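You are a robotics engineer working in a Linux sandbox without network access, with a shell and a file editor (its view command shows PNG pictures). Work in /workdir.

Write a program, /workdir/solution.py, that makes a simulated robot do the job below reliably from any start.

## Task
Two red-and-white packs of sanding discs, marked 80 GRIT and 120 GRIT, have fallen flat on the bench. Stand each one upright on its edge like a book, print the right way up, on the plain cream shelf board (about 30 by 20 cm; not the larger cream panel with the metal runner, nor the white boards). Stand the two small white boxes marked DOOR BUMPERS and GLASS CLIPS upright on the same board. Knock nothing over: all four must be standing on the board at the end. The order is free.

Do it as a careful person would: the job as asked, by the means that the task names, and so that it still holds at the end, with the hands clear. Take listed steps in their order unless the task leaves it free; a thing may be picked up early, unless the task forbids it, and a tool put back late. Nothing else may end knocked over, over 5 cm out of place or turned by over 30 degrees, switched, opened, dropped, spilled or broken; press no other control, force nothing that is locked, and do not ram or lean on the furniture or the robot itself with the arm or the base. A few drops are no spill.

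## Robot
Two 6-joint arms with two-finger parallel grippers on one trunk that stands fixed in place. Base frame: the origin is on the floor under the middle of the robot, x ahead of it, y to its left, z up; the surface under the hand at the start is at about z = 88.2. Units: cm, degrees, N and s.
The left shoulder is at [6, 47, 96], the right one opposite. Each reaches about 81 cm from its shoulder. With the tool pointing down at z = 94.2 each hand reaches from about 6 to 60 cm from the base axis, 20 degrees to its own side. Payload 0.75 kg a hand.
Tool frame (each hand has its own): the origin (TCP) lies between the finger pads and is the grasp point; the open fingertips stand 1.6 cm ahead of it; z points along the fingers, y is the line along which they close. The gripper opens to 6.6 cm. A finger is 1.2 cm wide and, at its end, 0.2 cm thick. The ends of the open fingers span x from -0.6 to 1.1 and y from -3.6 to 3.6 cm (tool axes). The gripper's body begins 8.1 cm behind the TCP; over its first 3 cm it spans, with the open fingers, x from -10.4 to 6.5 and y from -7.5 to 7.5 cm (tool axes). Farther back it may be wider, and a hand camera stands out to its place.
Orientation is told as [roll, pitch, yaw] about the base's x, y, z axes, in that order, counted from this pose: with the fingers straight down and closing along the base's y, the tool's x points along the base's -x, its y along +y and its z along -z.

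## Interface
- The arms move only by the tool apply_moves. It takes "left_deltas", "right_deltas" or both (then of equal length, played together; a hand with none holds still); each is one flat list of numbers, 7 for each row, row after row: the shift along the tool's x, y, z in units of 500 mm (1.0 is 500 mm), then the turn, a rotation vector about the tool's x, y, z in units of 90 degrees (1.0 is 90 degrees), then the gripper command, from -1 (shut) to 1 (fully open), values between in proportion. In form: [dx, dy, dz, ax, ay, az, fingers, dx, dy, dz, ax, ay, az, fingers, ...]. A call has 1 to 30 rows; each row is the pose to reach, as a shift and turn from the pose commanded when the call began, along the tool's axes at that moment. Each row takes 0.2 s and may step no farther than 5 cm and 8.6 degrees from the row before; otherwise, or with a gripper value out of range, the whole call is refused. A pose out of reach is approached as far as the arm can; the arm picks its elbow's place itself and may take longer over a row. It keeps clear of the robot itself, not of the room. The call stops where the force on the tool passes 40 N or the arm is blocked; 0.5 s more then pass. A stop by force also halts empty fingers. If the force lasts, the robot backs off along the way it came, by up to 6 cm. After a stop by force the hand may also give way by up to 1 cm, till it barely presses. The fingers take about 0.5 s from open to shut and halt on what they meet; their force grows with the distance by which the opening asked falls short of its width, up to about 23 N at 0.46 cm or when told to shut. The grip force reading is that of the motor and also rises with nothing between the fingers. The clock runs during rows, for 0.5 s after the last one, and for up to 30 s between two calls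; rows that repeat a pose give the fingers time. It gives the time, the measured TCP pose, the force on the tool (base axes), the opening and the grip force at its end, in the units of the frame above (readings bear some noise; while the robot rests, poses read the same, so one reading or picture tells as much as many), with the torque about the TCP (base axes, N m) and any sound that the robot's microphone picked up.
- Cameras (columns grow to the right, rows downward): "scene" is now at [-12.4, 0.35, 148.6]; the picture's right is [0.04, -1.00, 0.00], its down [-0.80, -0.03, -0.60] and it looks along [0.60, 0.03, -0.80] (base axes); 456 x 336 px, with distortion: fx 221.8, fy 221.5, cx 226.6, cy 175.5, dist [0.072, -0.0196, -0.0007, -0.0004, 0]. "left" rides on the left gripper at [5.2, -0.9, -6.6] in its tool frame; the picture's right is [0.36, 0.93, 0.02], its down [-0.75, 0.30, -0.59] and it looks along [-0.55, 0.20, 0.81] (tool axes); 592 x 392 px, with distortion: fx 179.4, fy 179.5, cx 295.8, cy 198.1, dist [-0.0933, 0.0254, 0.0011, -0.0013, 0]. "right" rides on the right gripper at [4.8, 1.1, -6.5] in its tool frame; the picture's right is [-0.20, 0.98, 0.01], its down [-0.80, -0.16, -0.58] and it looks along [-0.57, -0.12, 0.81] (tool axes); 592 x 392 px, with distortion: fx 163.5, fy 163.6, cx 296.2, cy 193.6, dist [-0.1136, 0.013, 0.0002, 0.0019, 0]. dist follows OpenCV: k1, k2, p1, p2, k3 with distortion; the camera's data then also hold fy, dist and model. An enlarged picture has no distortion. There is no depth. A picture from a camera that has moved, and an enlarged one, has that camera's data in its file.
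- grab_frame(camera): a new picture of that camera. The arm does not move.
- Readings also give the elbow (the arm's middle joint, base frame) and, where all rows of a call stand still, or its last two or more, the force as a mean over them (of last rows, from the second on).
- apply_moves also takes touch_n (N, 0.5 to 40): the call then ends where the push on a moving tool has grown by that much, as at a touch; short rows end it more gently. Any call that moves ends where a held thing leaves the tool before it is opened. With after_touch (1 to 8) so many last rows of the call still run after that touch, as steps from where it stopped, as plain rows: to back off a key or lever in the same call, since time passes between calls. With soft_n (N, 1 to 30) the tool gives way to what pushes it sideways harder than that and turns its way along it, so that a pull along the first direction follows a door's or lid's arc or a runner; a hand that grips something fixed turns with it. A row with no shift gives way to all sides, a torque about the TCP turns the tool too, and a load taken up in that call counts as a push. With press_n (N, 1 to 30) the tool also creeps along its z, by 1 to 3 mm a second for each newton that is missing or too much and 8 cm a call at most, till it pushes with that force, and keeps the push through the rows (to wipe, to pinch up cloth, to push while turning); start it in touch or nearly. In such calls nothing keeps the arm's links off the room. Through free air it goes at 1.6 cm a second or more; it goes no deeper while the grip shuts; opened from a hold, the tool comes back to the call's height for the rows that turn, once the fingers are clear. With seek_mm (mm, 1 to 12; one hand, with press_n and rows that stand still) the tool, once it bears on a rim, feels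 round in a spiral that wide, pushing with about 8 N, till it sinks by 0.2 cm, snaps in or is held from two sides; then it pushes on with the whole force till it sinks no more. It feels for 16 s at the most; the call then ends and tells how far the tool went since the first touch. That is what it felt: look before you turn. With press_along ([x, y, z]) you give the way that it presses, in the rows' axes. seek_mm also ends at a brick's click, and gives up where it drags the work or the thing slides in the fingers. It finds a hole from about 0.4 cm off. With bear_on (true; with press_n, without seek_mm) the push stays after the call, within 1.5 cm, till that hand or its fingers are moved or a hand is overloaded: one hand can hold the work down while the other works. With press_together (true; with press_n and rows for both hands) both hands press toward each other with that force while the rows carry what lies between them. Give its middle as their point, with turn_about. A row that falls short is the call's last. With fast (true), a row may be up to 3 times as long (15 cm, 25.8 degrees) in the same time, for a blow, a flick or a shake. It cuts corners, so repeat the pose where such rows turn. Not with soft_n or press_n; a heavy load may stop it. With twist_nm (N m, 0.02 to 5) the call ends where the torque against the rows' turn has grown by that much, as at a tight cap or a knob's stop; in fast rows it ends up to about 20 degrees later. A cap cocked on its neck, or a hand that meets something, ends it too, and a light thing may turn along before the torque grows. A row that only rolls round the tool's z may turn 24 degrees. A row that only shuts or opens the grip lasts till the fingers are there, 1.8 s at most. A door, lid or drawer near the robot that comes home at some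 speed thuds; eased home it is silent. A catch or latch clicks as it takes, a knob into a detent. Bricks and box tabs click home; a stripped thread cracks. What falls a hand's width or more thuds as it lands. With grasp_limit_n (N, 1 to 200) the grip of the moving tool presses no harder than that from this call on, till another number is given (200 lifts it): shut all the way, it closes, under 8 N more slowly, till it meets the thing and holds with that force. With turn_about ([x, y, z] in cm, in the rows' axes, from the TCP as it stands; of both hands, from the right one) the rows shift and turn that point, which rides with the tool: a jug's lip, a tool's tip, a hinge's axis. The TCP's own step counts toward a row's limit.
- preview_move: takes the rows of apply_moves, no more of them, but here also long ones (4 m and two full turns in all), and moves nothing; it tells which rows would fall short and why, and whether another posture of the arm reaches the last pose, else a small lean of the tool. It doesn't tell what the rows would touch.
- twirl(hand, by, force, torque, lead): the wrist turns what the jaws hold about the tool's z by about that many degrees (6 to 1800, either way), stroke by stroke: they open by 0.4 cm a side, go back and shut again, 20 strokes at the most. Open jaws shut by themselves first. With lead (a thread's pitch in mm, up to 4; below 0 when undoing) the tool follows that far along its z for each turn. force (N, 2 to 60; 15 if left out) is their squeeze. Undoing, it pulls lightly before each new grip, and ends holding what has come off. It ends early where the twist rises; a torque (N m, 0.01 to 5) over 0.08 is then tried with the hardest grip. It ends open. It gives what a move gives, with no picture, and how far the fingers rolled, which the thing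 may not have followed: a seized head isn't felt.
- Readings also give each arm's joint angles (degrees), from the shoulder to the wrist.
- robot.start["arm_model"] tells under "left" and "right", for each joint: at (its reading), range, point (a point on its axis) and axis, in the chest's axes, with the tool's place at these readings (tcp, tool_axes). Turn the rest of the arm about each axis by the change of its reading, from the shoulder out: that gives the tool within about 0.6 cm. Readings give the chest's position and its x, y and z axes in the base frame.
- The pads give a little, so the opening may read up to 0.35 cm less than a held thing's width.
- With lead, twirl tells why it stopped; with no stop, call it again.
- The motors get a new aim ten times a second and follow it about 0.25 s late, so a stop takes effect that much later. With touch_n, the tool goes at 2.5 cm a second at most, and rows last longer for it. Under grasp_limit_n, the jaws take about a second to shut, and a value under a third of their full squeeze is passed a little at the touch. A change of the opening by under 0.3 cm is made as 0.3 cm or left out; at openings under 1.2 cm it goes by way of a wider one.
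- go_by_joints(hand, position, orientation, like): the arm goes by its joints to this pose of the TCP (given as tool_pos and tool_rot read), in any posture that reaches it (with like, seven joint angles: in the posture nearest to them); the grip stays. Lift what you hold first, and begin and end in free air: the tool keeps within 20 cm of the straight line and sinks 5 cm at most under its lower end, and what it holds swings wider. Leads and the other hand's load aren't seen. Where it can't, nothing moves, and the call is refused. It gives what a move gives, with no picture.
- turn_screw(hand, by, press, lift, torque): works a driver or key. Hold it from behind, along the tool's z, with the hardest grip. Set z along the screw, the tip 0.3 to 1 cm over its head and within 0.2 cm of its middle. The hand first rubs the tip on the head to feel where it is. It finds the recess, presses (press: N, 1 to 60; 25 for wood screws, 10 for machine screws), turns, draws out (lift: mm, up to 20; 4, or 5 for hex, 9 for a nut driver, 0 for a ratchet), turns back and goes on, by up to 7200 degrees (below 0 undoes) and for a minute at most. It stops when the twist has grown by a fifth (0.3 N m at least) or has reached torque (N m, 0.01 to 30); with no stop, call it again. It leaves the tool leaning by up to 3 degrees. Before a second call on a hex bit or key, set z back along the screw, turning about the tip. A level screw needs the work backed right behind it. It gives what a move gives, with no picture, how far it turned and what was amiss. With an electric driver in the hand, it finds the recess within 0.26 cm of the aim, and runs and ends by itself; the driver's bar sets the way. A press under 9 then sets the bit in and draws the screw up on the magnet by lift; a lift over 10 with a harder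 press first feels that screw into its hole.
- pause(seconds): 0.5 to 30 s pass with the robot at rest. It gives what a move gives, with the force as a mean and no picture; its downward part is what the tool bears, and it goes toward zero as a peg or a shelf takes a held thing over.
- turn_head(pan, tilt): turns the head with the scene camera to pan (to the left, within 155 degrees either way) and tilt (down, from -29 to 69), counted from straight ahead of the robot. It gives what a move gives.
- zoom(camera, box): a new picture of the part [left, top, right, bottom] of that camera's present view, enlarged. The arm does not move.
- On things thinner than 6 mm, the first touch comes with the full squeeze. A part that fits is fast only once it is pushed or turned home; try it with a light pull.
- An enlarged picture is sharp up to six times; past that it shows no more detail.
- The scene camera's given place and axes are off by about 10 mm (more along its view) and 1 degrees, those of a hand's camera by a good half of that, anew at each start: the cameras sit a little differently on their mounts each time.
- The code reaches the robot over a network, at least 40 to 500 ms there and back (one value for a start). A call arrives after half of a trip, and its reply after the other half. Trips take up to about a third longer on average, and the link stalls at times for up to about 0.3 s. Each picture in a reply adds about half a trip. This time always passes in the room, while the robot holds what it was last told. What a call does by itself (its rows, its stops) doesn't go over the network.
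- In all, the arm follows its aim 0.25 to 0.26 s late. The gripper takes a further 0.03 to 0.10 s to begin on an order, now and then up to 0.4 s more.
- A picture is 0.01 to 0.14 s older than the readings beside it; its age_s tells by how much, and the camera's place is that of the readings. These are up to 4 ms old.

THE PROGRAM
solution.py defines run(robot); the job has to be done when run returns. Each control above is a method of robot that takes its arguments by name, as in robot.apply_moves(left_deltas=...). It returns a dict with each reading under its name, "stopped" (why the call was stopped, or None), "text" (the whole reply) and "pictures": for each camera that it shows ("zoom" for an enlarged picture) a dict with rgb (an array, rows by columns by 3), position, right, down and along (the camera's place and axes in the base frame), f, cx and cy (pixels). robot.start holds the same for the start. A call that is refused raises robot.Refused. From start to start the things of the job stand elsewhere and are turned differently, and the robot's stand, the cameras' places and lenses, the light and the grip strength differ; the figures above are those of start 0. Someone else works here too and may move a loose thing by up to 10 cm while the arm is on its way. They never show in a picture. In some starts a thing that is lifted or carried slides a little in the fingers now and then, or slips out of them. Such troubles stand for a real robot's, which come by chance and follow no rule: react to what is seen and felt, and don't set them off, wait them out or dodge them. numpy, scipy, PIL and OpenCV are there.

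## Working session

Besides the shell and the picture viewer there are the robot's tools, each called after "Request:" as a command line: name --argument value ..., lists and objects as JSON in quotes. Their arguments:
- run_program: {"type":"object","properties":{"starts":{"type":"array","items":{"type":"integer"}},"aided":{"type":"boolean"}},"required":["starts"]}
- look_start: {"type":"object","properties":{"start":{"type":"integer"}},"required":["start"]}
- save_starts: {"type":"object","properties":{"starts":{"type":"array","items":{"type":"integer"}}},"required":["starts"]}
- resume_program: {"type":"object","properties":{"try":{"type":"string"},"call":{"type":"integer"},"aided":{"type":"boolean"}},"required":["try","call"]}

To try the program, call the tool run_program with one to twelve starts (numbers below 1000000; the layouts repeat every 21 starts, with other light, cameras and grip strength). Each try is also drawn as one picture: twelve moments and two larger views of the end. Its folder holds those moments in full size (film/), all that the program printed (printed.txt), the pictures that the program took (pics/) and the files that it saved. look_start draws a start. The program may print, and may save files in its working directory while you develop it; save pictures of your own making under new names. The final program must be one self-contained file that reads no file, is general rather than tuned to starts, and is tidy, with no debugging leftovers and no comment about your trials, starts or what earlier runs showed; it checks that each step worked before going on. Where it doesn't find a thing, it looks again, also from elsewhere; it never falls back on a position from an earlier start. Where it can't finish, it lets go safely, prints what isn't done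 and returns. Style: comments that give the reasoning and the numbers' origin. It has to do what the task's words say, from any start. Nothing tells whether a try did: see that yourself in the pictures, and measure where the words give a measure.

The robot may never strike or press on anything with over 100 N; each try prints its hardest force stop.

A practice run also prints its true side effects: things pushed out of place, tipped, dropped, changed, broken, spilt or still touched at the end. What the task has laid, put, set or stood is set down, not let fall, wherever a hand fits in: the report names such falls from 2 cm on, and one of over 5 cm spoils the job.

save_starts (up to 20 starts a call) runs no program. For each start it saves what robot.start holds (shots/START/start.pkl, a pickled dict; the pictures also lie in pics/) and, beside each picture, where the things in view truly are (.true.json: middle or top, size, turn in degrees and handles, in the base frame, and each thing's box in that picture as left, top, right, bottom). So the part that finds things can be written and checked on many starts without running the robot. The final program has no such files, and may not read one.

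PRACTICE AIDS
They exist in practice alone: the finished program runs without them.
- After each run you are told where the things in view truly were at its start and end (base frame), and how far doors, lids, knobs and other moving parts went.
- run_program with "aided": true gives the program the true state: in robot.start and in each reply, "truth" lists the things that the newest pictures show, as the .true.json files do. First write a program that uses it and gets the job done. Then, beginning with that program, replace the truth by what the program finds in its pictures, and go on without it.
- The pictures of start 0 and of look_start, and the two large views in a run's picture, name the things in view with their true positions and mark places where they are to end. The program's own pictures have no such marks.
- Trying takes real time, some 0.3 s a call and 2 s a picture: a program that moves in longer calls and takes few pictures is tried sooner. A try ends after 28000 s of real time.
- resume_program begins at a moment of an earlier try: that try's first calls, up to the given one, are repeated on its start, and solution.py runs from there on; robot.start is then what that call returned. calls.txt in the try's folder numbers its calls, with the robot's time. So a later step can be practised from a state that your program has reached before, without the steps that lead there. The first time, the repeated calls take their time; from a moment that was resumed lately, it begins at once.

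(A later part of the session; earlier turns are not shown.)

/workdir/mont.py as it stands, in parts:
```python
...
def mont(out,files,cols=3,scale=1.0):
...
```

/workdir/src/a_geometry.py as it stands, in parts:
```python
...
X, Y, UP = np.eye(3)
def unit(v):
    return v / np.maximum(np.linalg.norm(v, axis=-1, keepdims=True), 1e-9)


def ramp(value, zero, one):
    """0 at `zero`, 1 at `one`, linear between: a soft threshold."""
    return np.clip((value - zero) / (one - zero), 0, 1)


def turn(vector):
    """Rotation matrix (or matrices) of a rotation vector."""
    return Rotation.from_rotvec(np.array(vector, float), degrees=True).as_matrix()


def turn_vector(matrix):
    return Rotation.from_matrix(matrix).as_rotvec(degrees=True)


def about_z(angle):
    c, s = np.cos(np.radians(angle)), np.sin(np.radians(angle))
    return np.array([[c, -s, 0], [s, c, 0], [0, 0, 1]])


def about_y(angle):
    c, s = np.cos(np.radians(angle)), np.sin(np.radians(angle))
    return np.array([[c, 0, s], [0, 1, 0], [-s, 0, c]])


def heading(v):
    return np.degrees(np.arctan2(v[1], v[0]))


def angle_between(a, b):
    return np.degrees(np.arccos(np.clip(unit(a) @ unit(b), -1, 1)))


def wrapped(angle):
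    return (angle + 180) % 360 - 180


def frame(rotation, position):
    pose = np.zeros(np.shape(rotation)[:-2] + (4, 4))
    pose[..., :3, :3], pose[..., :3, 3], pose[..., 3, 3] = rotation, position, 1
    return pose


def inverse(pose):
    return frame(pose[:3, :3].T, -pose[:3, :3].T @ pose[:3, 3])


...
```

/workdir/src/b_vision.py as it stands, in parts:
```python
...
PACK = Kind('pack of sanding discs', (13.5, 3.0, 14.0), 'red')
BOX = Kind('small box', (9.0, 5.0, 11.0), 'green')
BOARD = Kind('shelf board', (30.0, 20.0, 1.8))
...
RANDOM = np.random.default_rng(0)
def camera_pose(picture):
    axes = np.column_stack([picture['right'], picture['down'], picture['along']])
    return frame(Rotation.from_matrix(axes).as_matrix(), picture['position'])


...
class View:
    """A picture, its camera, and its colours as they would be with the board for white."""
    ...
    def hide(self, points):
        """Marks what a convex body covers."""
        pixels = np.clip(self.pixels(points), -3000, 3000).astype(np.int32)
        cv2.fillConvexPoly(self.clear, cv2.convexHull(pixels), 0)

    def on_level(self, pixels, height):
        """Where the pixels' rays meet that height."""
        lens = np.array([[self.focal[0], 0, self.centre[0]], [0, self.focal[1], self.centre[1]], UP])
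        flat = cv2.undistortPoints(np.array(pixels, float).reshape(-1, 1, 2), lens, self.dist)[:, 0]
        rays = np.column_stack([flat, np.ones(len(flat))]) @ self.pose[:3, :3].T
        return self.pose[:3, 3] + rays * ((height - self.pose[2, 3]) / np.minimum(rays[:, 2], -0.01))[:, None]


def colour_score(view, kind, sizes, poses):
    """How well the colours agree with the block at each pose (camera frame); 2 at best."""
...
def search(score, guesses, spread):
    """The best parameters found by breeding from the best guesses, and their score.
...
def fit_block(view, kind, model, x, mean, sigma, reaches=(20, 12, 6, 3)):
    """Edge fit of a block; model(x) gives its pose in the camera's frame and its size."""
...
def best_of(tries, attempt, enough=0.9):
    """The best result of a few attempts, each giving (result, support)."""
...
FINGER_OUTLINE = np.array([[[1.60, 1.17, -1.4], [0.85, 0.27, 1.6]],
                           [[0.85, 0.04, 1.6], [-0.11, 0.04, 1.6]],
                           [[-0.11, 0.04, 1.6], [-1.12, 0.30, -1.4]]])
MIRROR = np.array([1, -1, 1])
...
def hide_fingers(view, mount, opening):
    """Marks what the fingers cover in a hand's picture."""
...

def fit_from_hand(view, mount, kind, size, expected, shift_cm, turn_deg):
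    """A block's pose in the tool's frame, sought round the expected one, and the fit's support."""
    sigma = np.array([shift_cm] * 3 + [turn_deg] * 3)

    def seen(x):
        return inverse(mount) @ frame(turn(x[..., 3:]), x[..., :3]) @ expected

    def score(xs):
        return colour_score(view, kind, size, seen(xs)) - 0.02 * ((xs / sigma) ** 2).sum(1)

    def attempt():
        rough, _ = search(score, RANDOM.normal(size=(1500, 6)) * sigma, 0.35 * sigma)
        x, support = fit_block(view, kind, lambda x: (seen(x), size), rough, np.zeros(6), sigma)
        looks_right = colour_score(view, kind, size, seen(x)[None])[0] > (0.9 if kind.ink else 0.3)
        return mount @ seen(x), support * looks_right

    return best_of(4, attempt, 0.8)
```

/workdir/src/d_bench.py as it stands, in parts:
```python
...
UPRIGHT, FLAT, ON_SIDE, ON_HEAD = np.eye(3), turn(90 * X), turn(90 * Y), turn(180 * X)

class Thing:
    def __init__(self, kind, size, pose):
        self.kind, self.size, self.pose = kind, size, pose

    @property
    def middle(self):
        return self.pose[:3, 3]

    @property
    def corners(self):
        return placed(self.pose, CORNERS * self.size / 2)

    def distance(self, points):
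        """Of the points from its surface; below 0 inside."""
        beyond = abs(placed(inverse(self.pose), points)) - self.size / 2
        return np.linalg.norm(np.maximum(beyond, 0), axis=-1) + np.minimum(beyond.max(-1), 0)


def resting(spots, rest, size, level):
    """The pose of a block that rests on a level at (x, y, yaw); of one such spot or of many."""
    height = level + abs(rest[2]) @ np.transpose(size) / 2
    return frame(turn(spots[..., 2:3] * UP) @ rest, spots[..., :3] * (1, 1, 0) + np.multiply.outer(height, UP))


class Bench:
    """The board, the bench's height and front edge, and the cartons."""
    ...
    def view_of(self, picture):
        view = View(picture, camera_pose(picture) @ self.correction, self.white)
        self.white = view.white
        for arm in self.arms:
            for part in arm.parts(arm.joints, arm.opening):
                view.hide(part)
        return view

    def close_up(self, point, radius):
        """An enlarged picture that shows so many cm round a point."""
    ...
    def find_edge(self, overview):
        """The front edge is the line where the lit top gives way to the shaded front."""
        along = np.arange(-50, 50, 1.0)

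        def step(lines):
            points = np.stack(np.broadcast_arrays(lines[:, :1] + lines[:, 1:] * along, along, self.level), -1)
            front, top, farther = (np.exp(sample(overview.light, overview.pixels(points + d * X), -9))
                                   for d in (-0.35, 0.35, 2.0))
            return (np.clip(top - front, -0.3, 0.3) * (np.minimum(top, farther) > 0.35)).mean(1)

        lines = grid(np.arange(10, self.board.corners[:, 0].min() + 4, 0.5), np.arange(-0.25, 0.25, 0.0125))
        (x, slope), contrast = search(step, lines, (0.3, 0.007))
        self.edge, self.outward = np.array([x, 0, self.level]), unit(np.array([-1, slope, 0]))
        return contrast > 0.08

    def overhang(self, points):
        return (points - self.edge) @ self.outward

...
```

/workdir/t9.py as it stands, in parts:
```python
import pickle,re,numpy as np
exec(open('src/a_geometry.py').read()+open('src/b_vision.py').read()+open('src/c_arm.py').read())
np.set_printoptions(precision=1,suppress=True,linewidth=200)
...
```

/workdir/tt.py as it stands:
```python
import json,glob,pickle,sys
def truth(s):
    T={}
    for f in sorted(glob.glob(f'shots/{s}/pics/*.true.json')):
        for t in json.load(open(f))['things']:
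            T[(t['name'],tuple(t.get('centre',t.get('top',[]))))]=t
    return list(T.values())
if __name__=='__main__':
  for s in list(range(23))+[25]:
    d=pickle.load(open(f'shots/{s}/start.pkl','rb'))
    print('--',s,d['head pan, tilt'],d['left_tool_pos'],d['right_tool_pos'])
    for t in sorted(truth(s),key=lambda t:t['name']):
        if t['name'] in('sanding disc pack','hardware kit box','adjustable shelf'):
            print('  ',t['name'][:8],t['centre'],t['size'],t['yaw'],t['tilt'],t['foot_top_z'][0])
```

```bash
cd /workdir && cp -r src src_old && python3 - <<'E'
import re
p='src/a_geometry.py'; s=open(p).read()
a=s.index('def turn(vector)'); 
s=s[:a]+'''def turn(vector):
    """Rotation matrix (or matrices) of a rotation vector."""
    return Rotation.from_rotvec(np.array(vector, float), degrees=True).as_matrix()


def turn_vector(matrix):
    return Rotation.from_matrix(matrix).as_rotvec(degrees=True)


def about(axis, angle):
    """Rotation matrices about one axis, for an angle or an array of them."""
    cross, angle = np.cross(np.eye(3), axis), np.radians(angle)[..., None, None]
    return np.eye(3) + np.sin(angle) * cross + (1 - np.cos(angle)) * (cross @ cross)


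def heading(v):
    return np.degrees(np.arctan2(v[1], v[0]))


def frame(rotation, position):
    pose = np.zeros(np.broadcast_shapes(np.shape(rotation)[:-2], np.shape(position)[:-1]) + (4, 4))
    pose[..., :3, :3], pose[..., :3, 3], pose[..., 3, 3] = rotation, position, 1
    return pose


def inverse(pose):
    back = np.swapaxes(pose[..., :3, :3], -1, -2)
    return frame(back, -(back @ pose[..., :3, 3:])[..., 0])


def shifted(pose, by):
    return frame(pose[..., :3, :3], pose[..., :3, 3] + by)


def turned(pose, vector, pivot):
    """The pose turned by a rotation vector about a point."""
    rotation = turn(vector)
    return frame(rotation, pivot - rotation @ pivot) @ pose


def placed(pose, points):
    """Points given in the pose's own frame (of one pose or of many), in the outer frame."""
    return points @ np.swapaxes(pose[..., :3, :3], -1, -2) + pose[..., None, :3, 3]


def gap(a, b):
    """Distance and angle between two poses."""
    step = inverse(a) @ b
    return np.linalg.norm(step[..., :3, 3], axis=-1), np.linalg.norm(turn_vector(step[..., :3, :3]), axis=-1)


def blend(a, b, share):
    """The pose that share of the way from a to b."""
    step = inverse(a) @ b
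    return a @ frame(turn(share * turn_vector(step[:3, :3])), share * step[:3, 3])


def sweep(*poses):
    """Poses along straight lines through these, at most 1.5 cm and 5 degrees apart."""
    steps = [poses[0][None]]
    for a, b in zip(poses, poses[1:]):
        cm, degrees = gap(a, b)
        steps.append(blend(a, b, np.linspace(0, 1, int(max(cm / 1.5, degrees / 5)) + 2)[1:, None]))
    return np.concatenate(steps)


def grid(*axes):
    return np.stack(np.meshgrid(*axes, indexing='ij'), -1).reshape(-1, len(axes)).astype(float)


CORNERS = grid((-1, 1), (-1, 1), (-1, 1))


class Thing:
    """A block. Its own x, y and z lie along its width, its thickness and its print's way up."""

    def __init__(self, kind, size, pose):
        self.kind, self.size, self.pose = kind, np.array(size, float), pose

    def at(self, pose):
        return Thing(self.kind, self.size, pose)

    @property
    def middle(self):
        return self.pose[..., :3, 3]

    @property
    def corners(self):
        return placed(self.pose, CORNERS * self.size / 2)

    @property
    def bottom(self):
        return self.corners[..., 2].min(-1)

    @property
    def lies_flat(self):
        return abs(self.pose[2, 1]) > 0.7

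    def distance(self, points):
        """Of the points from its surface; below 0 inside."""
        beyond = abs(placed(inverse(self.pose), points)) - self.size / 2
        return np.linalg.norm(np.maximum(beyond, 0), axis=-1) + np.minimum(beyond.max(-1), 0)

    def separation(self, other):
        """The widest gap between it and another block, along the faces' normals."""
        def beyond_faces(a, b):
            pose = inverse(a.pose) @ b.pose
            return (abs(pose[..., :3, 3]) - abs(pose[..., :3, :3]) @ b.size / 2 - a.size / 2).max(-1)

        return np.maximum(beyond_faces(self, other), beyond_faces(other, self))


'''
open(p,'w').write(s)

p='src/b_vision.py'; s=open(p).read()
a=s.index('def fit_from_hand')
s=s[:a]+'''def fit_near(view, thing, sigma, pivot):
    """A thing's pose as this view has it, and the fit's support.

    It is sought round where it should be, within about sigma: three shifts, and three turns
    about the pivot.
    """
    kind, size, sigma = thing.kind, thing.size, np.array(sigma, float)

    def seen(x):
        return inverse(view.pose) @ shifted(turned(thing.pose, x[..., 3:], pivot), x[..., :3])

    def score(xs):
        return colour_score(view, kind, size, seen(xs)) - 0.02 * ((xs / sigma) ** 2).sum(1)

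    def attempt():
        rough, _ = search(score, RANDOM.normal(size=(1500, 6)) * sigma, 0.35 * sigma)
        x, support = fit_block(view, kind, lambda x: (seen(x), size), rough, np.zeros(6), sigma)
        looks_right = colour_score(view, kind, size, seen(x)[None])[0] > (0.8 if kind.ink else 0.2)
        return view.pose @ seen(x), support * (looks_right and abs(x / sigma).max() < 4)

    return best_of(4, attempt, 0.8)


'''
s=s.replace('''    def on_level(self''','''    def hide_before(self, thing, others):
        """Marks what those of the other things cover that stand between it and the camera."""
        spots = placed(thing.pose, thing.kind.mark[::3] * thing.size / 2)
        rays = spots + unit(self.pose[:3, 3] - spots) * np.arange(1, 30)[:, None, None]
        for other in others:
            if other is not thing and (thing.kind is BOARD or other.distance(rays).min() < 0):
                self.hide(other.corners)

    def on_level(self''')
open(p,'w').write(s)
E
cat > src/c_arm.py <<'E'
# ----------------------------------------------------------------------------------------------
# The arms. Ways are worked out in joint angles, so that every row is known to be within reach.
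# Joints here are waist, shoulder, elbow, forearm roll, wrist pitch and wrist roll, all counted
# in the right arm's sense.
# ----------------------------------------------------------------------------------------------

# From robot.start["arm_model"]: the distances between the joints, and the upper arm's crank.
UPPER_ARM, FOREARM, HAND, CRANK = 30.59, 30.0, 19.97, 11.25
# The joints' ranges, cut short of the stretched elbow and the straight wrist, where a small
# step of the tool needs a large one of the joints.
LOWEST = np.array([-174, -103, 17, -174, 5, -174])
HIGHEST = np.array([174, 69, 168, 174, 125, 174])
FINGERS_DOWN = np.diag([-1.0, 1.0, -1.0])
FULL_OPENING = 6.6
SQUEEZE = 15        # N; ten times a carton's weight, and two thirds of the full grip
TIP = np.array([0.35, 0, 1.6])      # midway between the fingertips, from FINGER_OUTLINE


class Trouble(Exception):
    """A step didn't work out; the bench has to be looked at afresh."""


def forward(joints):
    """The tool's pose, counted from the shoulder, for one set of joint angles or many."""
    waist, shoulder, elbow, roll, pitch, twist = np.moveaxis(joints, -1, 0)
    upper, fore = (about(UP, waist) @ about(Y, shoulder + bend) for bend in (CRANK, elbow))
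    tool = fore @ about(UP, roll) @ about(Y, pitch) @ about(UP, twist)
    return frame(tool, (UPPER_ARM * upper + FOREARM * fore + HAND * tool)[..., 2])


def backward(pose):
    """Joint angles for one pose or many, counted from the shoulder; stretched if out of reach."""
    def acos(value):
        return np.degrees(np.arccos(np.clip(value, -1, 1)))

    def atan(y, x):
        return np.degrees(np.arctan2(y, x))

    wrist = pose[..., :3, 3] - HAND * pose[..., :3, 2]
    span = np.linalg.norm(wrist, axis=-1)
    waist = atan(wrist[..., 1], wrist[..., 0])
    shoulder = (acos(wrist[..., 2] / span) - CRANK
                - acos((UPPER_ARM ** 2 + span ** 2 - FOREARM ** 2) / (2 * UPPER_ARM * span)))
    elbow = acos((span ** 2 - UPPER_ARM ** 2 - FOREARM ** 2) / (2 * UPPER_ARM * FOREARM)) + CRANK
    rest = about(Y, -shoulder - elbow) @ about(UP, -waist) @ pose[..., :3, :3]
    return np.stack([waist, shoulder, elbow, atan(rest[..., 1, 2], rest[..., 0, 2]),
                     acos(rest[..., 2, 2]), atan(rest[..., 2, 1], -rest[..., 2, 0])], -1)


def leeway(joints):
    """Degrees to the nearest joint limit; below 0 if out of reach.

    The last degrees of a stretching elbow add little reach, so they count for less.
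    """
    return np.minimum((joints - LOWEST) * (1, 1, 0.4, 1, 1, 1), HIGHEST - joints).min(-1)


def block_points(low, high, step=2.5):
    return grid(*[np.linspace(a, b, int(np.ceil((b - a) / step)) + 1) for a, b in zip(low, high)])


# The hand's bulk in tool axes, from the robot's description and from pictures of it: the rail
# that carries the fingers, the bracket on its back and the wrist.
HAND_PARTS = [block_points((-3.2, -7.5, -12), (3.2, 7.5, -8.1)),
              block_points((-10.4, -2.6, -14), (-3.2, 2.6, -8.1)),
              block_points((-3.3, -3.3, -23), (3.3, 3.3, -12), 4)]
# A finger is a wedge: (z, half its width, inner face, outer face), y counted from the pad.
FINGER = np.array([(TIP[0] + side * half, y, z) for side in (-1, 0, 1) for z, half, *faces in
                   ((1.6, 0.5, 0, 0.3), (0, 0.95, 0.15, 0.75), (-2, 1.55, 0.35, 1.4),
                    (-4.5, 2.4, 0.6, 2.4), (-8, 2.4, 0.6, 2.4)) for y in faces])


class Arm:
    """One arm. Poses given to it are true ones, in the frame of the scene camera's survey.

    The readings are off by a fixed angle in each joint, and the survey by a shift. Both are
    learned from what the hand's camera sees.
    """

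    def __init__(self, robot, side):
        self.robot, self.side = robot, side
        start = robot.start
        self.shoulder = np.add(start['chest position'], start['arm_model'][side]['point'][1])
        # Parked, the hand hangs 28 cm over the bench, out of the scene camera's way.
        self.parked = np.array([15.0 if side == 'left' else -15.0, -15, 85, 0, 110, 0])
        self.bias, self.offset, self.sightings = np.zeros(6), np.zeros(3), []
        self.read(start)
        self.aim, self.asked = self.joints, FULL_OPENING
        view = View(start['pictures'][side], camera_pose(start['pictures'][side]))
        self.white = view.white
        self.mount, _ = fit_mount(view, inverse(self.pose) @ view.pose, self.opening)
        self.hand = np.vstack(self.hand_parts(FULL_OPENING))

    def read(self, reply):
        rotation = Rotation.from_euler('xyz', reply[self.side + '_tool_rot'], degrees=True).as_matrix()
        self.joints = backward(frame(rotation @ FINGERS_DOWN, reply[self.side + '_tool_pos'] - self.shoulder))
        self.opening = reply[self.side + '_gripper_width']
        self.force = np.array(reply[self.side + '_force'])

    def pose_at(self, joints):
        return shifted(forward(joints + self.bias), self.shoulder + self.offset)

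    def joints_for(self, pose):
        return backward(shifted(pose, -self.shoulder - self.offset)) - self.bias

    @property
    def pose(self):
        return self.pose_at(self.joints)

    def learn(self, joints, true_pose):
        """Takes in that the tool is truly at this pose when the joints read so."""
        self.sightings.append((joints, true_pose))
        sigma = np.array([1.2, 0.7, 0.7, 3, 2.5, 4, 1.5, 1.5, 1.5])     # biases, then the shift

        def misfit(x):
            self.bias, self.offset = np.split(x * sigma, [6])
            errors = [x]
            for reading, seen in self.sightings:
                pose = self.pose_at(reading)
                trust = 2 if seen is true_pose else 1
                errors += [trust * (pose - seen)[:3, 3] / 0.4,
                           trust * turn_vector(pose[:3, :3] @ seen[:3, :3].T) / 1.4]
            return np.concatenate(errors)

        misfit(least_squares(misfit, np.r_[self.bias, self.offset] / sigma, ftol=1e-3).x)
        self.offset += (true_pose - self.pose_at(joints))[:3, 3]    # exact where it is needed next

    def hand_parts(self, opening):
        finger = FINGER + opening / 2 * Y
        camera = placed(self.mount, CORNERS * 1.0 - 0.8 * UP)     # a small cube behind its lens
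        return [finger, finger * MIRROR, camera] + HAND_PARTS

    def parts(self):
        """Points of the hand's and the arm's parts as they are now, each part roughly convex."""
        tool, shoulder = self.pose, self.shoulder + self.offset
        wrist = tool[:3, 3] - HAND * tool[:3, 2]
        elbow = shoulder + UPPER_ARM * (about(UP, self.joints[0]) @ about(Y, self.joints[1] + CRANK))[:, 2]
        links = [(np.linspace(a, b, 7)[:, None] + 2.6 * CORNERS).reshape(-1, 3)
                 for a, b in ((wrist, elbow), (elbow, shoulder))]
        return [placed(tool, part) for part in self.hand_parts(self.opening)] + links

    def room_to_body(self, joints):
        """How far the hand is from where the robot would halt it, for its deck or the arm's base.

        As preview_move tells, the deck begins 11.8 cm under the shoulder and ends 12.5 cm ahead
        of it, and the base takes up 10 cm round it.
        """
        x, y, z = np.moveaxis(placed(forward(joints), self.hand), -1, 0)
        return np.minimum(np.maximum(z + 11.8, x - 12.5), np.hypot(x, y) - 10).min(-1)

    def can_follow(self, poses, spare=0):
        """Whether the tool can go through these poses with so many degrees to spare."""
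        joints = self.joints_for(poses)
        return (leeway(joints).min() > spare and abs(np.diff(joints, axis=0)).max() < 30
                and self.room_to_body(joints).min() > spare / 10)

    def view_of(self, picture):
        view = View(picture, self.pose @ self.mount, self.white)
        hide_fingers(view, self.mount, self.opening)
        return view

    def look(self):
        return self.view_of(self.robot.grab_frame(camera=self.side)['pictures'][self.side])

    def play(self, rows, **options):
        """One call of apply_moves through these joint angles."""
        steps = inverse(forward(self.aim)) @ forward(rows)
        numbers = np.c_[steps[:, :3, 3] / 50, turn_vector(steps[:, :3, :3]) / 90,
                        np.full(len(rows), 2 * self.asked / FULL_OPENING - 1)]
        if 'press_n' in options:
            options['press_along'] = (-self.pose[2, :3]).tolist()       # straight down
        reply = self.robot.apply_moves(**{self.side + '_deltas': numbers.ravel().tolist()}, **options)
        self.read(reply)
        self.aim = rows[-1]
        if reply['stopped'] or 'out of reach' in reply['text']:
            self.aim = self.joints      # the robot then counts the next rows from where it has got to
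            raise Trouble(reply['stopped'] or 'the arm fell short')

    def follow(self, way, pace, **options):
        """Moves through a list of joint angles, at `pace` cm a row or less."""
        way = np.vstack([self.aim, way])
        fine = np.vstack([np.linspace(a, b, int(abs(b - a).max() / 2) + 2) for a, b in zip(way, way[1:])])
        cm, degrees = gap(forward(fine[:-1]), forward(fine[1:]))
        swing = min(7.8, 2.6 * pace)        # a row may turn the tool by 8.6 degrees at most
        # A large joint that swings fast reads as a force on the tool, and would stop the call.
        joint = (abs(np.diff(fine, axis=0)) / (0.7, 0.7, 0.7, 1.2, 1.2, 1.2)).max(1)
        done = np.r_[0, np.cumsum(np.max([cm / pace, degrees / swing, joint / swing], axis=0))]
        steps = np.r_[0.5, np.ones(max(0, int(np.ceil(done[-1] - 1)))), 0.5]     # ease in and out
        marks = np.cumsum(steps) / steps.sum() * done[-1]
        rows = np.column_stack([np.interp(marks, done, column) for column in fine.T])
        for first in range(0, len(rows), 30):
            self.play(rows[first:first + 30], **options)

    def move(self, poses, pace, **options):
        """Moves the tool through poses that lie close together."""
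        if not self.can_follow(poses, -1):
            raise Trouble('the way is out of reach')
        self.follow(self.joints_for(poses[1:]), pace, **options)

    def step_to(self, pose):
        """A short step that also makes up for how far the soft joints trail their aim."""
        self.follow(np.clip(self.aim + self.joints_for(pose) - self.joints, LOWEST, HIGHEST), 1.0)

    def settle(self, pose):
        for _ in range(4):
            cm, degrees = gap(self.pose, pose)
            if cm < 0.15 and degrees < 1:
                return
            self.step_to(pose)
        if gap(self.pose, pose)[0] > 0.8:
            raise Trouble('the hand is held back')

    def grip(self, opening):
        self.asked = opening
        self.play(np.array([self.aim] * 3), grasp_limit_n=SQUEEZE)

    def raised(self, joints):
        """The same posture with the forearm as high as when parked."""
        return np.r_[joints[0], self.parked[1:3], joints[3:]]

    def swing_to(self, pose):
        """From the parked place: round at that height, then down."""
        joints = self.joints_for(pose)
        self.follow([self.raised(joints), joints], 4.0)

    def park(self):
        self.follow([self.raised(self.aim), self.parked], 4.5)
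        # Rows count from the pose last commanded, which can't be read. This call sets it outright.
        pose = shifted(forward(self.parked), self.shoulder)
        angles = Rotation.from_matrix(pose[:3, :3] @ FINGERS_DOWN).as_euler('xyz', degrees=True)
        self.read(self.robot.go_by_joints(hand=self.side, position=pose[:3, 3].tolist(),
                                          orientation=angles.tolist()))


E
python3 - <<'E'
p='/workdir/src/d_bench.py'; s=open(p).read()
a=s.index('class Thing'); b=s.index('def resting')
s=s[:a]+s[b:]
s=s.replace("arm.parts(arm.joints, arm.opening)","arm.parts()").replace("turn(spots[..., 2:3] * UP) @ rest","about(UP, spots[..., 2]) @ rest")
s=s.replace("""        return contrast > 0.08
""","""        self.top = Thing(None, (100, 300, 20), frame(about(UP, heading(self.outward)),
                                                     self.edge - 50 * self.outward - 10 * UP))
        return contrast > 0.08
""")
s=s.rstrip()+'''

    def look_again(self, thing, sigma):
        """The pose of a thing that is near where it is believed to be; None if it isn't seen there."""
        view = self.close_up(thing.middle, 19 if thing is self.board else 13)
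        view.hide_before(thing, self.things)
        pose, support = fit_near(view, thing, sigma, thing.middle)
        return pose if support > 0.65 else None

    def margin(self, thing):
        """How far inside the board's rim a thing is."""
        corners = placed(inverse(self.board.pose), thing.corners)
        return (self.board.size / 2 - abs(corners))[..., :2].min((-1, -2))

    def stands_on_board(self, thing):
        return thing.pose[2, 2] > 0.99 and abs(thing.bottom - self.shelf) < 0.9 and self.margin(thing) > 0

    def obstacles(self, thing):
        return [self.top, self.board] + [other for other in self.things if other is not thing]


'''
open(p,'w').write(s)
E
cat > src/e_plan.py <<'E'
# ----------------------------------------------------------------------------------------------
# Planning. Only a carton's thickness fits between the fingers, so it is always held by its front
# and back. One that lies flat has to stick out over the bench's edge for that. Grasps, places
# and ways are chosen by costs, where 1 is a slight drawback and 10 a real risk.
# ----------------------------------------------------------------------------------------------

CARRY = 2.0                         # over the board; low, so that a thing that slips falls little
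HOVER = np.array([-2, 0, 4.5])      # from just before a thing to where the hand's camera sees it well
FOOTHOLD = 2.8                      # how far a flat carton's middle stays inside the bench's edge


def room(points, obstacles):
    """The least distance of each set of points from the obstacles."""
    return np.min([obstacle.distance(points).min(-1) for obstacle in obstacles], axis=0)


def strain(arm, *poses):
    """The cost of working near the end of the arm's reach."""
    spare = np.min([leeway(arm.joints_for(pose)) for pose in poses], axis=0)
    return np.where(spare > 2, 6 * ramp(spare, 16, 2) ** 2, np.inf)


def tool_at(rotation, tip):
    return frame(rotation, tip - rotation @ TIP)


def backed(pose, cm):
    """The tool drawn back along its fingers."""
    return shifted(pose, -np.asarray(cm)[..., None] * pose[..., :3, 2])


def way_out(hold, size):
    """How far the tool has to draw back from a hold to have its fingertips 1 cm off the carton."""
    tip, way = placed(hold, TIP[None])[..., 0, :], hold[..., :3, 2]
    return ((size / 2 + 1 + tip * np.sign(way)) / np.maximum(abs(way), 1e-6))[..., ::2].min(-1)


def holds_of(arm, size):
    """Poses of the tool on a carton, in the carton's frame; their costs, and their directions."""
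    depths = size[2] / 2 - np.array([1.6, 2.4, 3.2, 4, 5])
    x, z, slant, roll = grid(np.linspace(-1, 1, 9) * (size[0] / 2 - 1.6), np.r_[depths, -depths],
                             np.arange(-140, 141, 7), (0, 180)).T
    holds = tool_at(about(Y, 180 - slant) @ about(UP, roll), np.c_[x, 0 * x, z])
    clear = room(placed(holds, np.vstack(arm.hand_parts(0)[2:])), [Thing(None, size, np.eye(4))]) > 1
    # A deep hold has some length to spare if the carton slides; one over its middle doesn't twist.
    depth = np.minimum(size[0] / 2 - abs(x) + 0.8, size[2] / 2 - abs(z))
    costs = (5 - depth) ** 2 / 4 + (x / 2.5) ** 2 + (slant / 45) ** 2 + 3 * (z < 0)
    return holds[clear], costs[clear], (slant + 2 * roll)[clear]


class Grasp:
    """The open fingers go round a thing at `entry`. Once held, it is at `start`, the tool at start @ hold."""

    def __init__(self, arm, hold, entry, start, cost):
        self.arm, self.hold, self.entry, self.start, self.cost = arm, hold, entry, start, cost


def tipped(bench, thing, angle):
    """A flat carton's pose with its free end raised, and the tool's shift from there to the entry.

    The hand is too thick to come level over the robot's deck. So it comes in at this angle, and
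    its lower finger raises the carton to the same angle before the fingers shut.
    """
    ends = np.vstack([side * (thing.pose[:3, :3] * thing.size / 2).T[::2] for side in (1, -1)])
    end = ends[(unit(ends) @ bench.outward).argmax()]
    under = thing.middle - thing.size[1] / 2 * UP
    tip = turned(np.eye(4), angle * unit(np.cross(end, UP)), under - end)
    slack = (FULL_OPENING - thing.size[1]) / 2      # two thirds of the lower finger's go to the upper
    return tip @ thing.pose, under + end - placed(tip, (under + end)[None])[0] + 0.67 * slack * tip[:3, 2]


def grasps_of(bench, thing, obstacles):
    """The best grasp from each direction in which an arm can take the thing, best first."""
    best = {}
    for arm in bench.arms:
        if np.linalg.norm(thing.middle - arm.shoulder) > UPPER_ARM + FOREARM + HAND + 5:
            continue
        holds, hold_costs, directions = holds_of(arm, thing.size)
        for angle in (4, 12, 19, 26) if thing.lies_flat else (0,):
            start, sink = tipped(bench, thing, angle) if angle else (thing.pose, np.zeros(3))
            entry = shifted(start @ holds, sink)
            before = backed(entry, way_out(holds, thing.size))
            lifted = shifted(start @ holds, (bench.shelf + CARRY - thing.bottom) * UP)
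            costs = hold_costs + (angle / 22) ** 2 + strain(arm, entry, before, shifted(before, HOVER), lifted)
            for i in np.flatnonzero(np.isfinite(costs))[np.argsort(costs[np.isfinite(costs)])]:
                key = arm.side, directions[i]
                if key in best and best[key].cost <= costs[i]:
                    continue
                poses = np.array([entry[i], before[i]])
                points = placed(poses, arm.hand).reshape(-1, 3)
                if room(points, obstacles[:1]) < 0.6 or room(points, [thing]) < 0.3:
                    continue
                others, body = room(points, obstacles[1:]), arm.room_to_body(arm.joints_for(poses)).min()
                cost = costs[i] + 5 * ramp(others, 3, 0.7) ** 2 + 3 * ramp(body, 1.3, 0.3) ** 2
                if others > 0.7 and body > 0.3 and (key not in best or cost < best[key].cost):
                    best[key] = Grasp(arm, holds[i], entry[i], start, cost)
    return sorted(best.values(), key=lambda grasp: grasp.cost)[:30]


class Choices:
    """The places on the board where a thing could stand, with the cost of each by each grasp."""

    def __init__(self, bench, thing, grasps):
        spots = grid(np.arange(-12, 12.1, 1.2), np.arange(-7.2, 7.3, 1.2), np.arange(0, 360, 15))
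        places = bench.board.pose @ resting(spots, UPRIGHT, thing.size, BOARD.size[2] / 2)
        margin = bench.margin(thing.at(places))
        places, spots, margin = places[margin > 1.2], spots[margin > 1.2], margin[margin > 1.2]
        # Well inside the rim, square to it, and on the side from which the thing comes.
        own = (4 * ramp(margin, 3.2, 1) ** 2 + 0.4 * (spots[:, 2] % 90 > 0)
               + 0.06 * np.linalg.norm(places[:, :3, 3] - thing.middle, axis=1))
        self.thing, self.grasps, self.places, self.costs = thing, grasps, places, []
        for grasp in grasps:
            tool = places @ grasp.hold
            swing = abs(grasp.arm.joints_for(tool) - grasp.arm.joints_for(grasp.entry)).max(1)
            self.costs.append(own + grasp.cost + swing / 150
                              + strain(grasp.arm, tool, shifted(tool, CARRY * UP),
                                       backed(tool, way_out(grasp.hold, thing.size))))
        self.costs = np.reshape(self.costs, (len(grasps), len(places)))
        self.least = self.costs.min(0, initial=30)

    def crowding(self, others):
        """The cost of each place for being near other things."""
        gaps = np.array([other.separation(self.thing.at(self.places)) for other in others])
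        return (12 * ramp(gaps, 5, 0) ** 2 + 100 * ramp(gaps, 1.3, -5)).sum(0)


def arrange(choices, standing):
    """Places for several things together: each in turn takes its best, from many beginnings."""
    own = [choice.least + choice.crowding(standing) for choice in choices]

    @lru_cache(None)
    def crowding(i, j, place):
        return choices[i].crowding([choices[j].thing.at(choices[j].places[place])])

    def attempt():
        picks = [RANDOM.choice(np.flatnonzero(costs < costs.min() + 5)) for costs in own]
        for _ in range(3):
            total = 0
            for i in RANDOM.permutation(len(picks)):
                shared = sum((crowding(i, j, pick) for j, pick in enumerate(picks) if j != i), 0 * own[i])
                picks[i] = (own[i] + shared).argmin()
                total += own[i][picks[i]] + shared[picks[i]] / 2
        return total, picks

    _, picks = min(attempt() for _ in range(40))
    return [choice.thing.at(choice.places[pick]) for choice, pick in zip(choices, picks)]


def find_way(bench, arm, thing, hold, goal, obstacles):
    """Poses of a thing from where it is to the goal, all as low as the goal; None if there are none.

    The way is straight, or leads by one or two stops at which the thing is as level as at the goal.
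    """
    floor = thing.at(goal).bottom
    start = shifted(thing.pose, (floor - thing.bottom) * UP)
    way_there, furthest = goal[:3, 3] - start[:3, 3], max(start[0, 3], goal[0, 3]) + 3
    # What is nearer than 2 cm at either end may stay that near.
    needs = [min(2.0, other.separation(thing.at(np.array([start, goal]))).min() - 0.3) for other in obstacles]

    def stop(share):
        point = start[:3, 3] + share * way_there + RANDOM.normal(size=3) * RANDOM.uniform(0, 10)
        point -= max(bench.overhang(point) + 7, 0) * bench.outward      # well over the bench
        return frame(about(UP, RANDOM.uniform(0, 360)) @ goal[:3, :3], (min(point[0], furthest), point[1], goal[2, 3]))

    def length(stops):
        poses = np.array([start, *stops, goal])
        cm, degrees = gap(poses[:-1], poses[1:])
        return cm.sum() + degrees.sum() / 8 + (cm[0] if tilted else 0)      # upright soon

    tilted = start[2, :3] @ goal[2, :3] < 0.9
    routes = [[stop(share) for share in np.sort(RANDOM.random(1 + k % 2))] for k in range(400)]
    for stops in sorted(routes + [[]], key=length)[:250]:
        poses = sweep(start, *stops, goal)
        poses = shifted(poses, np.outer(floor - thing.at(poses).bottom, UP))
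        if (all(other.separation(thing.at(poses)).min() > need for other, need in zip(obstacles, needs))
                and arm.can_follow(poses @ hold, 2)
                and room(placed(poses @ hold, arm.hand), obstacles).min() > 0.7):
            return poses
    return None


def plan_placing(bench, choice, others):
    """The cheapest grasp, place and way between them that keep clear of everything."""
    thing, obstacles = choice.thing, bench.obstacles(choice.thing)
    costs = choice.costs + choice.crowding(others)
    for other in obstacles[2:]:
        costs[:, other.separation(thing.at(choice.places)) < 1] = np.inf
    for _ in range(60):
        if not np.isfinite(costs).any():
            break
        g, p = np.unravel_index(costs.argmin(), costs.shape)
        grasp, place = choice.grasps[g], choice.places[p]
        leaving = backed(place @ grasp.hold, np.linspace(0, way_out(grasp.hold, thing.size), 4))
        if room(placed(leaving, grasp.arm.hand), obstacles).min() > 1.2:
            way = find_way(bench, grasp.arm, thing.at(grasp.start), grasp.hold,
                           shifted(place, CARRY * UP), obstacles)
            if way is not None:
                return grasp, place, way
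        # What is much like this choice would likely fail in the same way.
        cm, degrees = gap(place, choice.places)
        costs[g] += 0.3 + 3 * ((cm < 2.6) & (degrees < 20))
        costs[g, p] = np.inf
    raise Trouble('there is no way to bring it onto the board')


def edge_place(bench, thing):
    """Where a flat carton is best taken from, with its top over the edge; the cost, and the grasps."""
    obstacles, along = bench.obstacles(thing), np.cross(UP, bench.outward)
    face = np.sign(thing.pose[2, 1]) * UP
    nearest = thing.middle - (bench.overhang(thing.middle) + FOOTHOLD) * bench.outward
    nearest = frame(np.column_stack([np.cross(face, bench.outward), face, bench.outward]),
                    np.r_[nearest[:2], bench.level + thing.size[1] / 2])
    best = None, np.inf, []
    for shift in sorted(np.arange(-45, 46, 3), key=abs):
        there = thing.at(shifted(nearest, shift * along))
        if 1.2 + 0.12 * abs(shift) > best[1]:
            break
        if abs(there.middle[1]) < 45 and min(other.separation(there) for other in obstacles[1:]) > 1:
            grasps = grasps_of(bench, there, obstacles)
            if grasps and grasps[0].cost + 0.12 * abs(shift) < best[1]:
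                best = there.pose, grasps[0].cost + 0.12 * abs(shift), grasps
    return best


E
sed -i '1i from functools import lru_cache\n' src/a_geometry.py
cat > t11.py <<'E'
import pickle,sys,time,glob,json
from tt import truth
exec(''.join(open(f).read() for f in sorted(glob.glob('src/[a-e]_*.py'))))
np.set_printoptions(precision=1,suppress=True,linewidth=200)
def mk(s):
    st=pickle.load(open(f'shots/{s}/start.pkl','rb'))
    global fit_mount
    fit_mount=lambda v,m,o:(m,1)
    arms=[Arm(type('R',(),{'start':st}),x) for x in('left','right')]
    B=Bench.__new__(Bench); B.arms=arms; B.things=[]; T=truth(s); B.clutter=[]
    for t in T:
        if t['name']=='adjustable shelf':
            B.board=Thing(BOARD,BOARD.size,frame(about(UP,t['yaw']),t['centre'])); B.level=t['centre'][2]-.9; B.shelf=B.level+1.8
        elif 'kit box' in t['name']: B.things.append(Thing(BOX,t['size'],frame(about(UP,t['yaw']),t['centre'])))
        elif 'disc pack' in t['name']:
            z=sorted(t['size']); B.things.append(Thing(PACK,[z[1],z[0],z[2]],frame(about(UP,t['yaw'])@turn([90,0,0]),t['centre'])))
        elif 'centre' in t: B.clutter.append(t)
    P=[t.middle+t.pose[:3,2]*(t.size[2]/2-2.2) for t in B.things if t.kind is PACK]
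    if len(P)<2 or len(B.things)<4 or not hasattr(B,'board'): return None
    o=unit(np.cross(UP,P[0]-P[1])); B.outward=o*-np.sign(o[0]); B.edge=np.r_[P[0][:2],B.level]
    B.top=Thing(None,(100,300,20),frame(about(UP,heading(B.outward)),B.edge-50*B.outward-10*UP))
    return B
def desc(g): 
    d=g.hold[:3,2]; return f"{g.arm.side[0]} slant {np.degrees(np.arctan2(d[0],-d[2])):.0f} tip {placed(g.hold,TIP[None])[0,::2]} pitch {np.degrees(np.arcsin(g.start[2,2])):.0f} cost {g.cost:.1f}"
if __name__=='__main__':
  ims=[]
  for s in map(int,sys.argv[2:]):
    B=mk(s)
    if B is None: print(s,'incomplete'); continue
    print('==',s,B.board.middle); im=np.full((300,400,3),255,np.uint8)
    px=lambda p:np.int32(np.c_[200-4*p[:,1],345-4*p[:,0]])
    def poly(t,c): cv2.polylines(im,[cv2.convexHull(px(t.corners))],True,c,1,cv2.LINE_AA)
    poly(B.board,(0,0,0)); poly(B.top,(0,0,0)); cv2.putText(im,str(s),(3,15),0,.5,(0,0,0))
    for t in B.things: poly(t,(190,190,190))
    todo=sorted(B.things,key=lambda t:(t.kind is PACK,-t.middle[0])); done=[]
    while todo:
        t0=time.time(); C=[]
        for t in todo:
            if t.lies_flat:
                pose,c,G=edge_place(B,t)
                if t is todo[0] and pose is not None: print('   drag',pose[:3,3]-t.middle); t.pose=pose
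            else: G=grasps_of(B,t,B.obstacles(t))
            C.append(Choices(B,t,G))
        t1=time.time(); L=arrange(C,done); t2=time.time(); t=todo.pop(0)
        try: g,place,way=plan_placing(B,C[0],done+L[1:])
        except Trouble as e: print('  FAIL',t.kind.name,t.middle,len(C[0].grasps),C[0].least.min()); continue
        print('  ',t.kind.name[:5],t.middle[:2],len(C[0].grasps),desc(g),'spare',leeway(g.arm.joints_for(way@g.hold)).min().round(),'n',len(way),'gap',np.array([o.separation(t.at(place)) for o in done]),'margin',B.margin(t.at(place)).round(1),'t',np.diff([t0,t1,t2,time.time()]))
        c=(0,0,200) if t.kind is PACK else (0,150,0); poly(t,c); t.pose=place; poly(t,c); cv2.polylines(im,[px(way[:,:3,3])],False,c); done.append(t)
    ims.append(im)
  from mont import mont; mont(sys.argv[1],ims,4)
E
export OMP_NUM_THREADS=1; (python3 t11.py v/a.png 0 1 2 3 4 5 6 7 8 9 10 > v/a.txt 2>&1 &) ; timeout 550 python3 t11.py v/b.png 11 12 13 14 15 16 17 18 19 20 > v/b.txt 2>&1; sleep 15; cat v/a.txt v/b.txt
```

```text
== 11 [ 35.1 -13.4  88.4]
   small [61.8  2.7] 9 l slant 77 tip [-1.4  1.3] pitch 90 cost 6.3 spare 7.0 n 20 gap [] margin 2.8 t [10.6  0.5  0. ]
   small [ 45.5 -36. ] 30 r slant 0 tip [0.  0.3] pitch 90 cost 0.0 spare 28.0 n 25 gap [4.7] margin 2.7 t [10.4  0.1  0.1]
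   drag [-1.4  3.   0. ]
   pack  [ 28.3 -38.2] 9 r slant 21 tip [-2.6  3.8] pitch 26 cost 4.0 spare 18.0 n 31 gap [5. 5.] margin 2.8 t [10.  0.  0.]
   drag [-2. -0.  0.]
   pack  [27.  15.2] 30 r slant -21 tip [0.  3.8] pitch 26 cost 2.5 spare 8.0 n 28 gap [ 5.   5.  18.8] margin 2.8 t [6.8 0.  0.1]
== 12 [36.2 -7.6 88.7]
   small [63.5 10.7] 18 l slant 42 tip [-0.7  0.7] pitch 90 cost 1.1 spare 15.0 n 21 gap [] margin 3.8 t [7.9 0.4 0. ]
   small [ 44.6 -38.3] 30 r slant 14 tip [0.  0.7] pitch 90 cost 0.1 spare 15.0 n 54 gap [4.5] margin 1.4 t [7.4 0.1 0.3]
   drag [-2.4  0.  -0. ]
   pack  [27.2 18.1] 30 l slant 21 tip [0.  3.5] pitch 26 cost 2.1 spare 15.0 n 31 gap [4.7 3.5] margin 2.7 t [7. 0. 0.]
   drag [-2.5  3.  -0. ]
   pack  [ 26.8 -33.8] 17 r slant 14 tip [-1.4  3.5] pitch 26 cost 2.1 spare 18.0 n 31 gap [ 4.7  5.9 18.7] margin 2.7 t [4.9 0.  0.1]
== 13 [34.4 -2.2 89.5]
   small [67.5 14.4] 17 l slant 56 tip [0.  0.5] pitch 90 cost 1.7 spare 4.0 n 29 gap [] margin 2.7 t [3.4 0.4 0. ]
   small [ 46.  -31.8] 30 r slant -21 tip [0.  0.5] pitch 90 cost 0.2 spare 17.0 n 42 gap [4.6] margin 2.7 t [3.1 0.1 0.1]
   drag [-2.5 -0.2 -0. ]
   pack  [ 29.1 -31.4] 20 r slant 14 tip [0.  3.5] pitch 19 cost 1.2 spare 18.0 n 32 gap [4.7 4.7] margin 2.6 t [2.6 0.  0. ]
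   drag [-2.5 -0.2 -0. ]
   pack  [25.4 22.5] 30 l slant 7 tip [0.  3.5] pitch 19 cost 1.0 spare 19.0 n 28 gap [ 4.7  4.7 18.4] margin 2.6 t [1.5 0.  0. ]
== 14 [39.7 -9.6 88.8]
   small [47.4 11. ] 13 l slant 42 tip [0.  0.4] pitch 90 cost 0.9 spare 11.0 n 13 gap [] margin 2.8 t [8.7 0.5 0. ]
   small [ 46.6 -33.9] 30 r slant 0 tip [0.  0.4] pitch 90 cost 0.0 spare 22.0 n 15 gap [4.7] margin 2.7 t [8.5 0.1 0. ]
   drag [-1.4  0.1 -0. ]
  FAIL pack of sanding discs [30.  18.7 89.5] 30 5.313272491277914
   drag [-1.3  3.1 -0. ]
   pack  [ 24.8 -32. ] 20 r slant 7 tip [0.  3.4] pitch 19 cost 1.6 spare 19.0 n 49 gap [4.8 4.8] margin 2.6 t [6.2 0.  0.1]
== 15 [54.   5.9 88.2]
   small [ 64.7 -26.5] 20 r slant 56 tip [0.  0.9] pitch 90 cost 1.8 spare 6.0 n 25 gap [] margin 2.5 t [4.1 0.4 0.2]
   small [60.5 31.1] 24 l slant 63 tip [0.  0.9] pitch 90 cost 2.0 spare 15.0 n 18 gap [4.2] margin 2.5 t [3.5 0.1 0. ]
   drag [-1.6 -0.1  0. ]
   pack  [ 41.9 -22.8] 30 r slant 35 tip [0.  3.4] pitch 19 cost 2.2 spare 10.0 n 33 gap [4.5 4.5] margin 2.4 t [3.3 0.  0.1]
   drag [-1.6 -0.1  0. ]
   pack  [37.1 31. ] 29 l slant -21 tip [0.  3.4] pitch 19 cost 1.8 spare 15.0 n 58 gap [ 4.5  4.5 18.8] margin 2.8 t [2.6 0.  0.1]
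== 16 [47.1  6.6 88.4]
   small [ 56.9 -25.8] 25 r slant -35 tip [0.  0.1] pitch 90 cost 0.6 spare 15.0 n 16 gap [] margin 1.9 t [12.3  0.5  0. ]
   small [51.5 32.4] 30 l slant -28 tip [0.  0.1] pitch 90 cost 0.4 spare 16.0 n 19 gap [4.3] margin 5.3 t [12.2  0.2  0. ]
   drag [-1.6 -0.1  0.1]
   pack  [ 33.5 -21.3] 30 r slant 28 tip [0.  3.4] pitch 19 cost 2.5 spare 13.0 n 50 gap [3.9 4.6] margin 2.5 t [11.7  0.   0.1]
   drag [-1.6 -0.1  0.1]
   pack  [29.  32.5] 23 l slant -14 tip [0.  3.4] pitch 26 cost 2.3 spare 21.0 n 36 gap [17.8  5.1  8.9] margin 2.7 t [6.2 0.  0. ]
== 17 [43.5  4.7 89.1]
   small [64.2 21.7] 19 l slant -42 tip [0.  0.2] pitch 90 cost 0.9 spare 16.0 n 17 gap [] margin 2.9 t [4.6 0.5 0. ]
   small [ 56.8 -24.7] 23 r slant 35 tip [0.  0.2] pitch 90 cost 0.6 spare 14.0 n 41 gap [4.9] margin 2.8 t [4.4 0.2 0.1]
   drag [-1.5 -0.1 -0. ]
   pack  [ 35.  -21.3] 30 r slant 28 tip [0.  3.3] pitch 19 cost 1.9 spare 18.0 n 34 gap [5.1 5.1] margin 2.7 t [3.9 0.  0. ]
   drag [-1.5 -0.1 -0. ]
   pack  [32.3 32.6] 23 l slant -14 tip [0.  3.3] pitch 19 cost 1.7 spare 21.0 n 30 gap [ 5.1  5.1 18.6] margin 2.7 t [2.7 0.  0. ]
== 18 [40.4 -8.5 89.8]
   small [56.3 15.9] 7 r slant -70 tip [2.2 1.6] pitch 90 cost 7.4 spare 6.0 n 19 gap [] margin 2.6 t [2.8 0.4 0. ]
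   small [ 45.4 -43.7] 30 r slant 7 tip [0.  0.6] pitch 90 cost 0.0 spare 21.0 n 34 gap [4.5] margin 2.6 t [2.4 0.1 0.1]
   drag [-1.6  0.2  0. ]
   pack  [29.8 20.7] 30 l slant -35 tip [0.  3.6] pitch 19 cost 2.3 spare 16.0 n 33 gap [4.7 4.7] margin 2.7 t [2.2 0.  0. ]
   drag [-1.8  0.2  0. ]
   pack  [ 24.6 -32.7] 25 r slant 7 tip [0.  3.6] pitch 12 cost 1.1 spare 17.0 n 34 gap [ 4.7  4.7 18.5] margin 2.7 t [1. 0. 0.]
== 19 [34.  -2.  88.8]
   small [46.7 19.3] 28 l slant -21 tip [0.  0.5] pitch 90 cost 0.2 spare 15.0 n 13 gap [] margin 2.7 t [7.  0.4 0. ]
   small [ 42.9 -27.6] 30 r slant 14 tip [0.  0.6] pitch 90 cost 0.1 spare 17.0 n 15 gap [4.6] margin 2.7 t [6.4 0.2 0. ]
   drag [-2.1  0.  -0. ]
   pack  [24.6 22.5] 30 l slant -7 tip [0.  3.2] pitch 19 cost 1.6 spare 15.0 n 51 gap [11.9 11.9] margin 2.7 t [6.  0.  0.1]
   drag [-2.1  3.  -0. ]
   pack  [ 24.2 -28.5] 24 r slant -7 tip [-5.3  4.8] pitch 19 cost 7.1 spare 13.0 n 53 gap [4.7 4.7 4.2] margin 3.1 t [4.2 0.  0.1]
== 20 [37.   1.5 89.2]
   small [51.  20.4] 30 l slant 14 tip [0.  0.5] pitch 90 cost 0.1 spare 18.0 n 20 gap [] margin 2.8 t [3.6 0.4 0. ]
   small [ 41.6 -27.4] 30 r slant -35 tip [0.  0.5] pitch 90 cost 0.6 spare 16.0 n 21 gap [4.7] margin 2.7 t [3.2 0.1 0. ]
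   drag [-2.2 -0.  -0.1]
   pack  [ 24.7 -27.9] 29 r slant 14 tip [0.  3.2] pitch 19 cost 1.2 spare 20.0 n 56 gap [4.8 4.8] margin 2.7 t [2.6 0.  0.1]
   drag [-2.2 -0.  -0.1]
   pack  [24.1 26.1] 30 l slant 0 tip [0.  3.2] pitch 19 cost 1.0 spare 19.0 n 34 gap [ 4.8  4.8 18.5] margin 2.7 t [1.4 0.  0. ]
```

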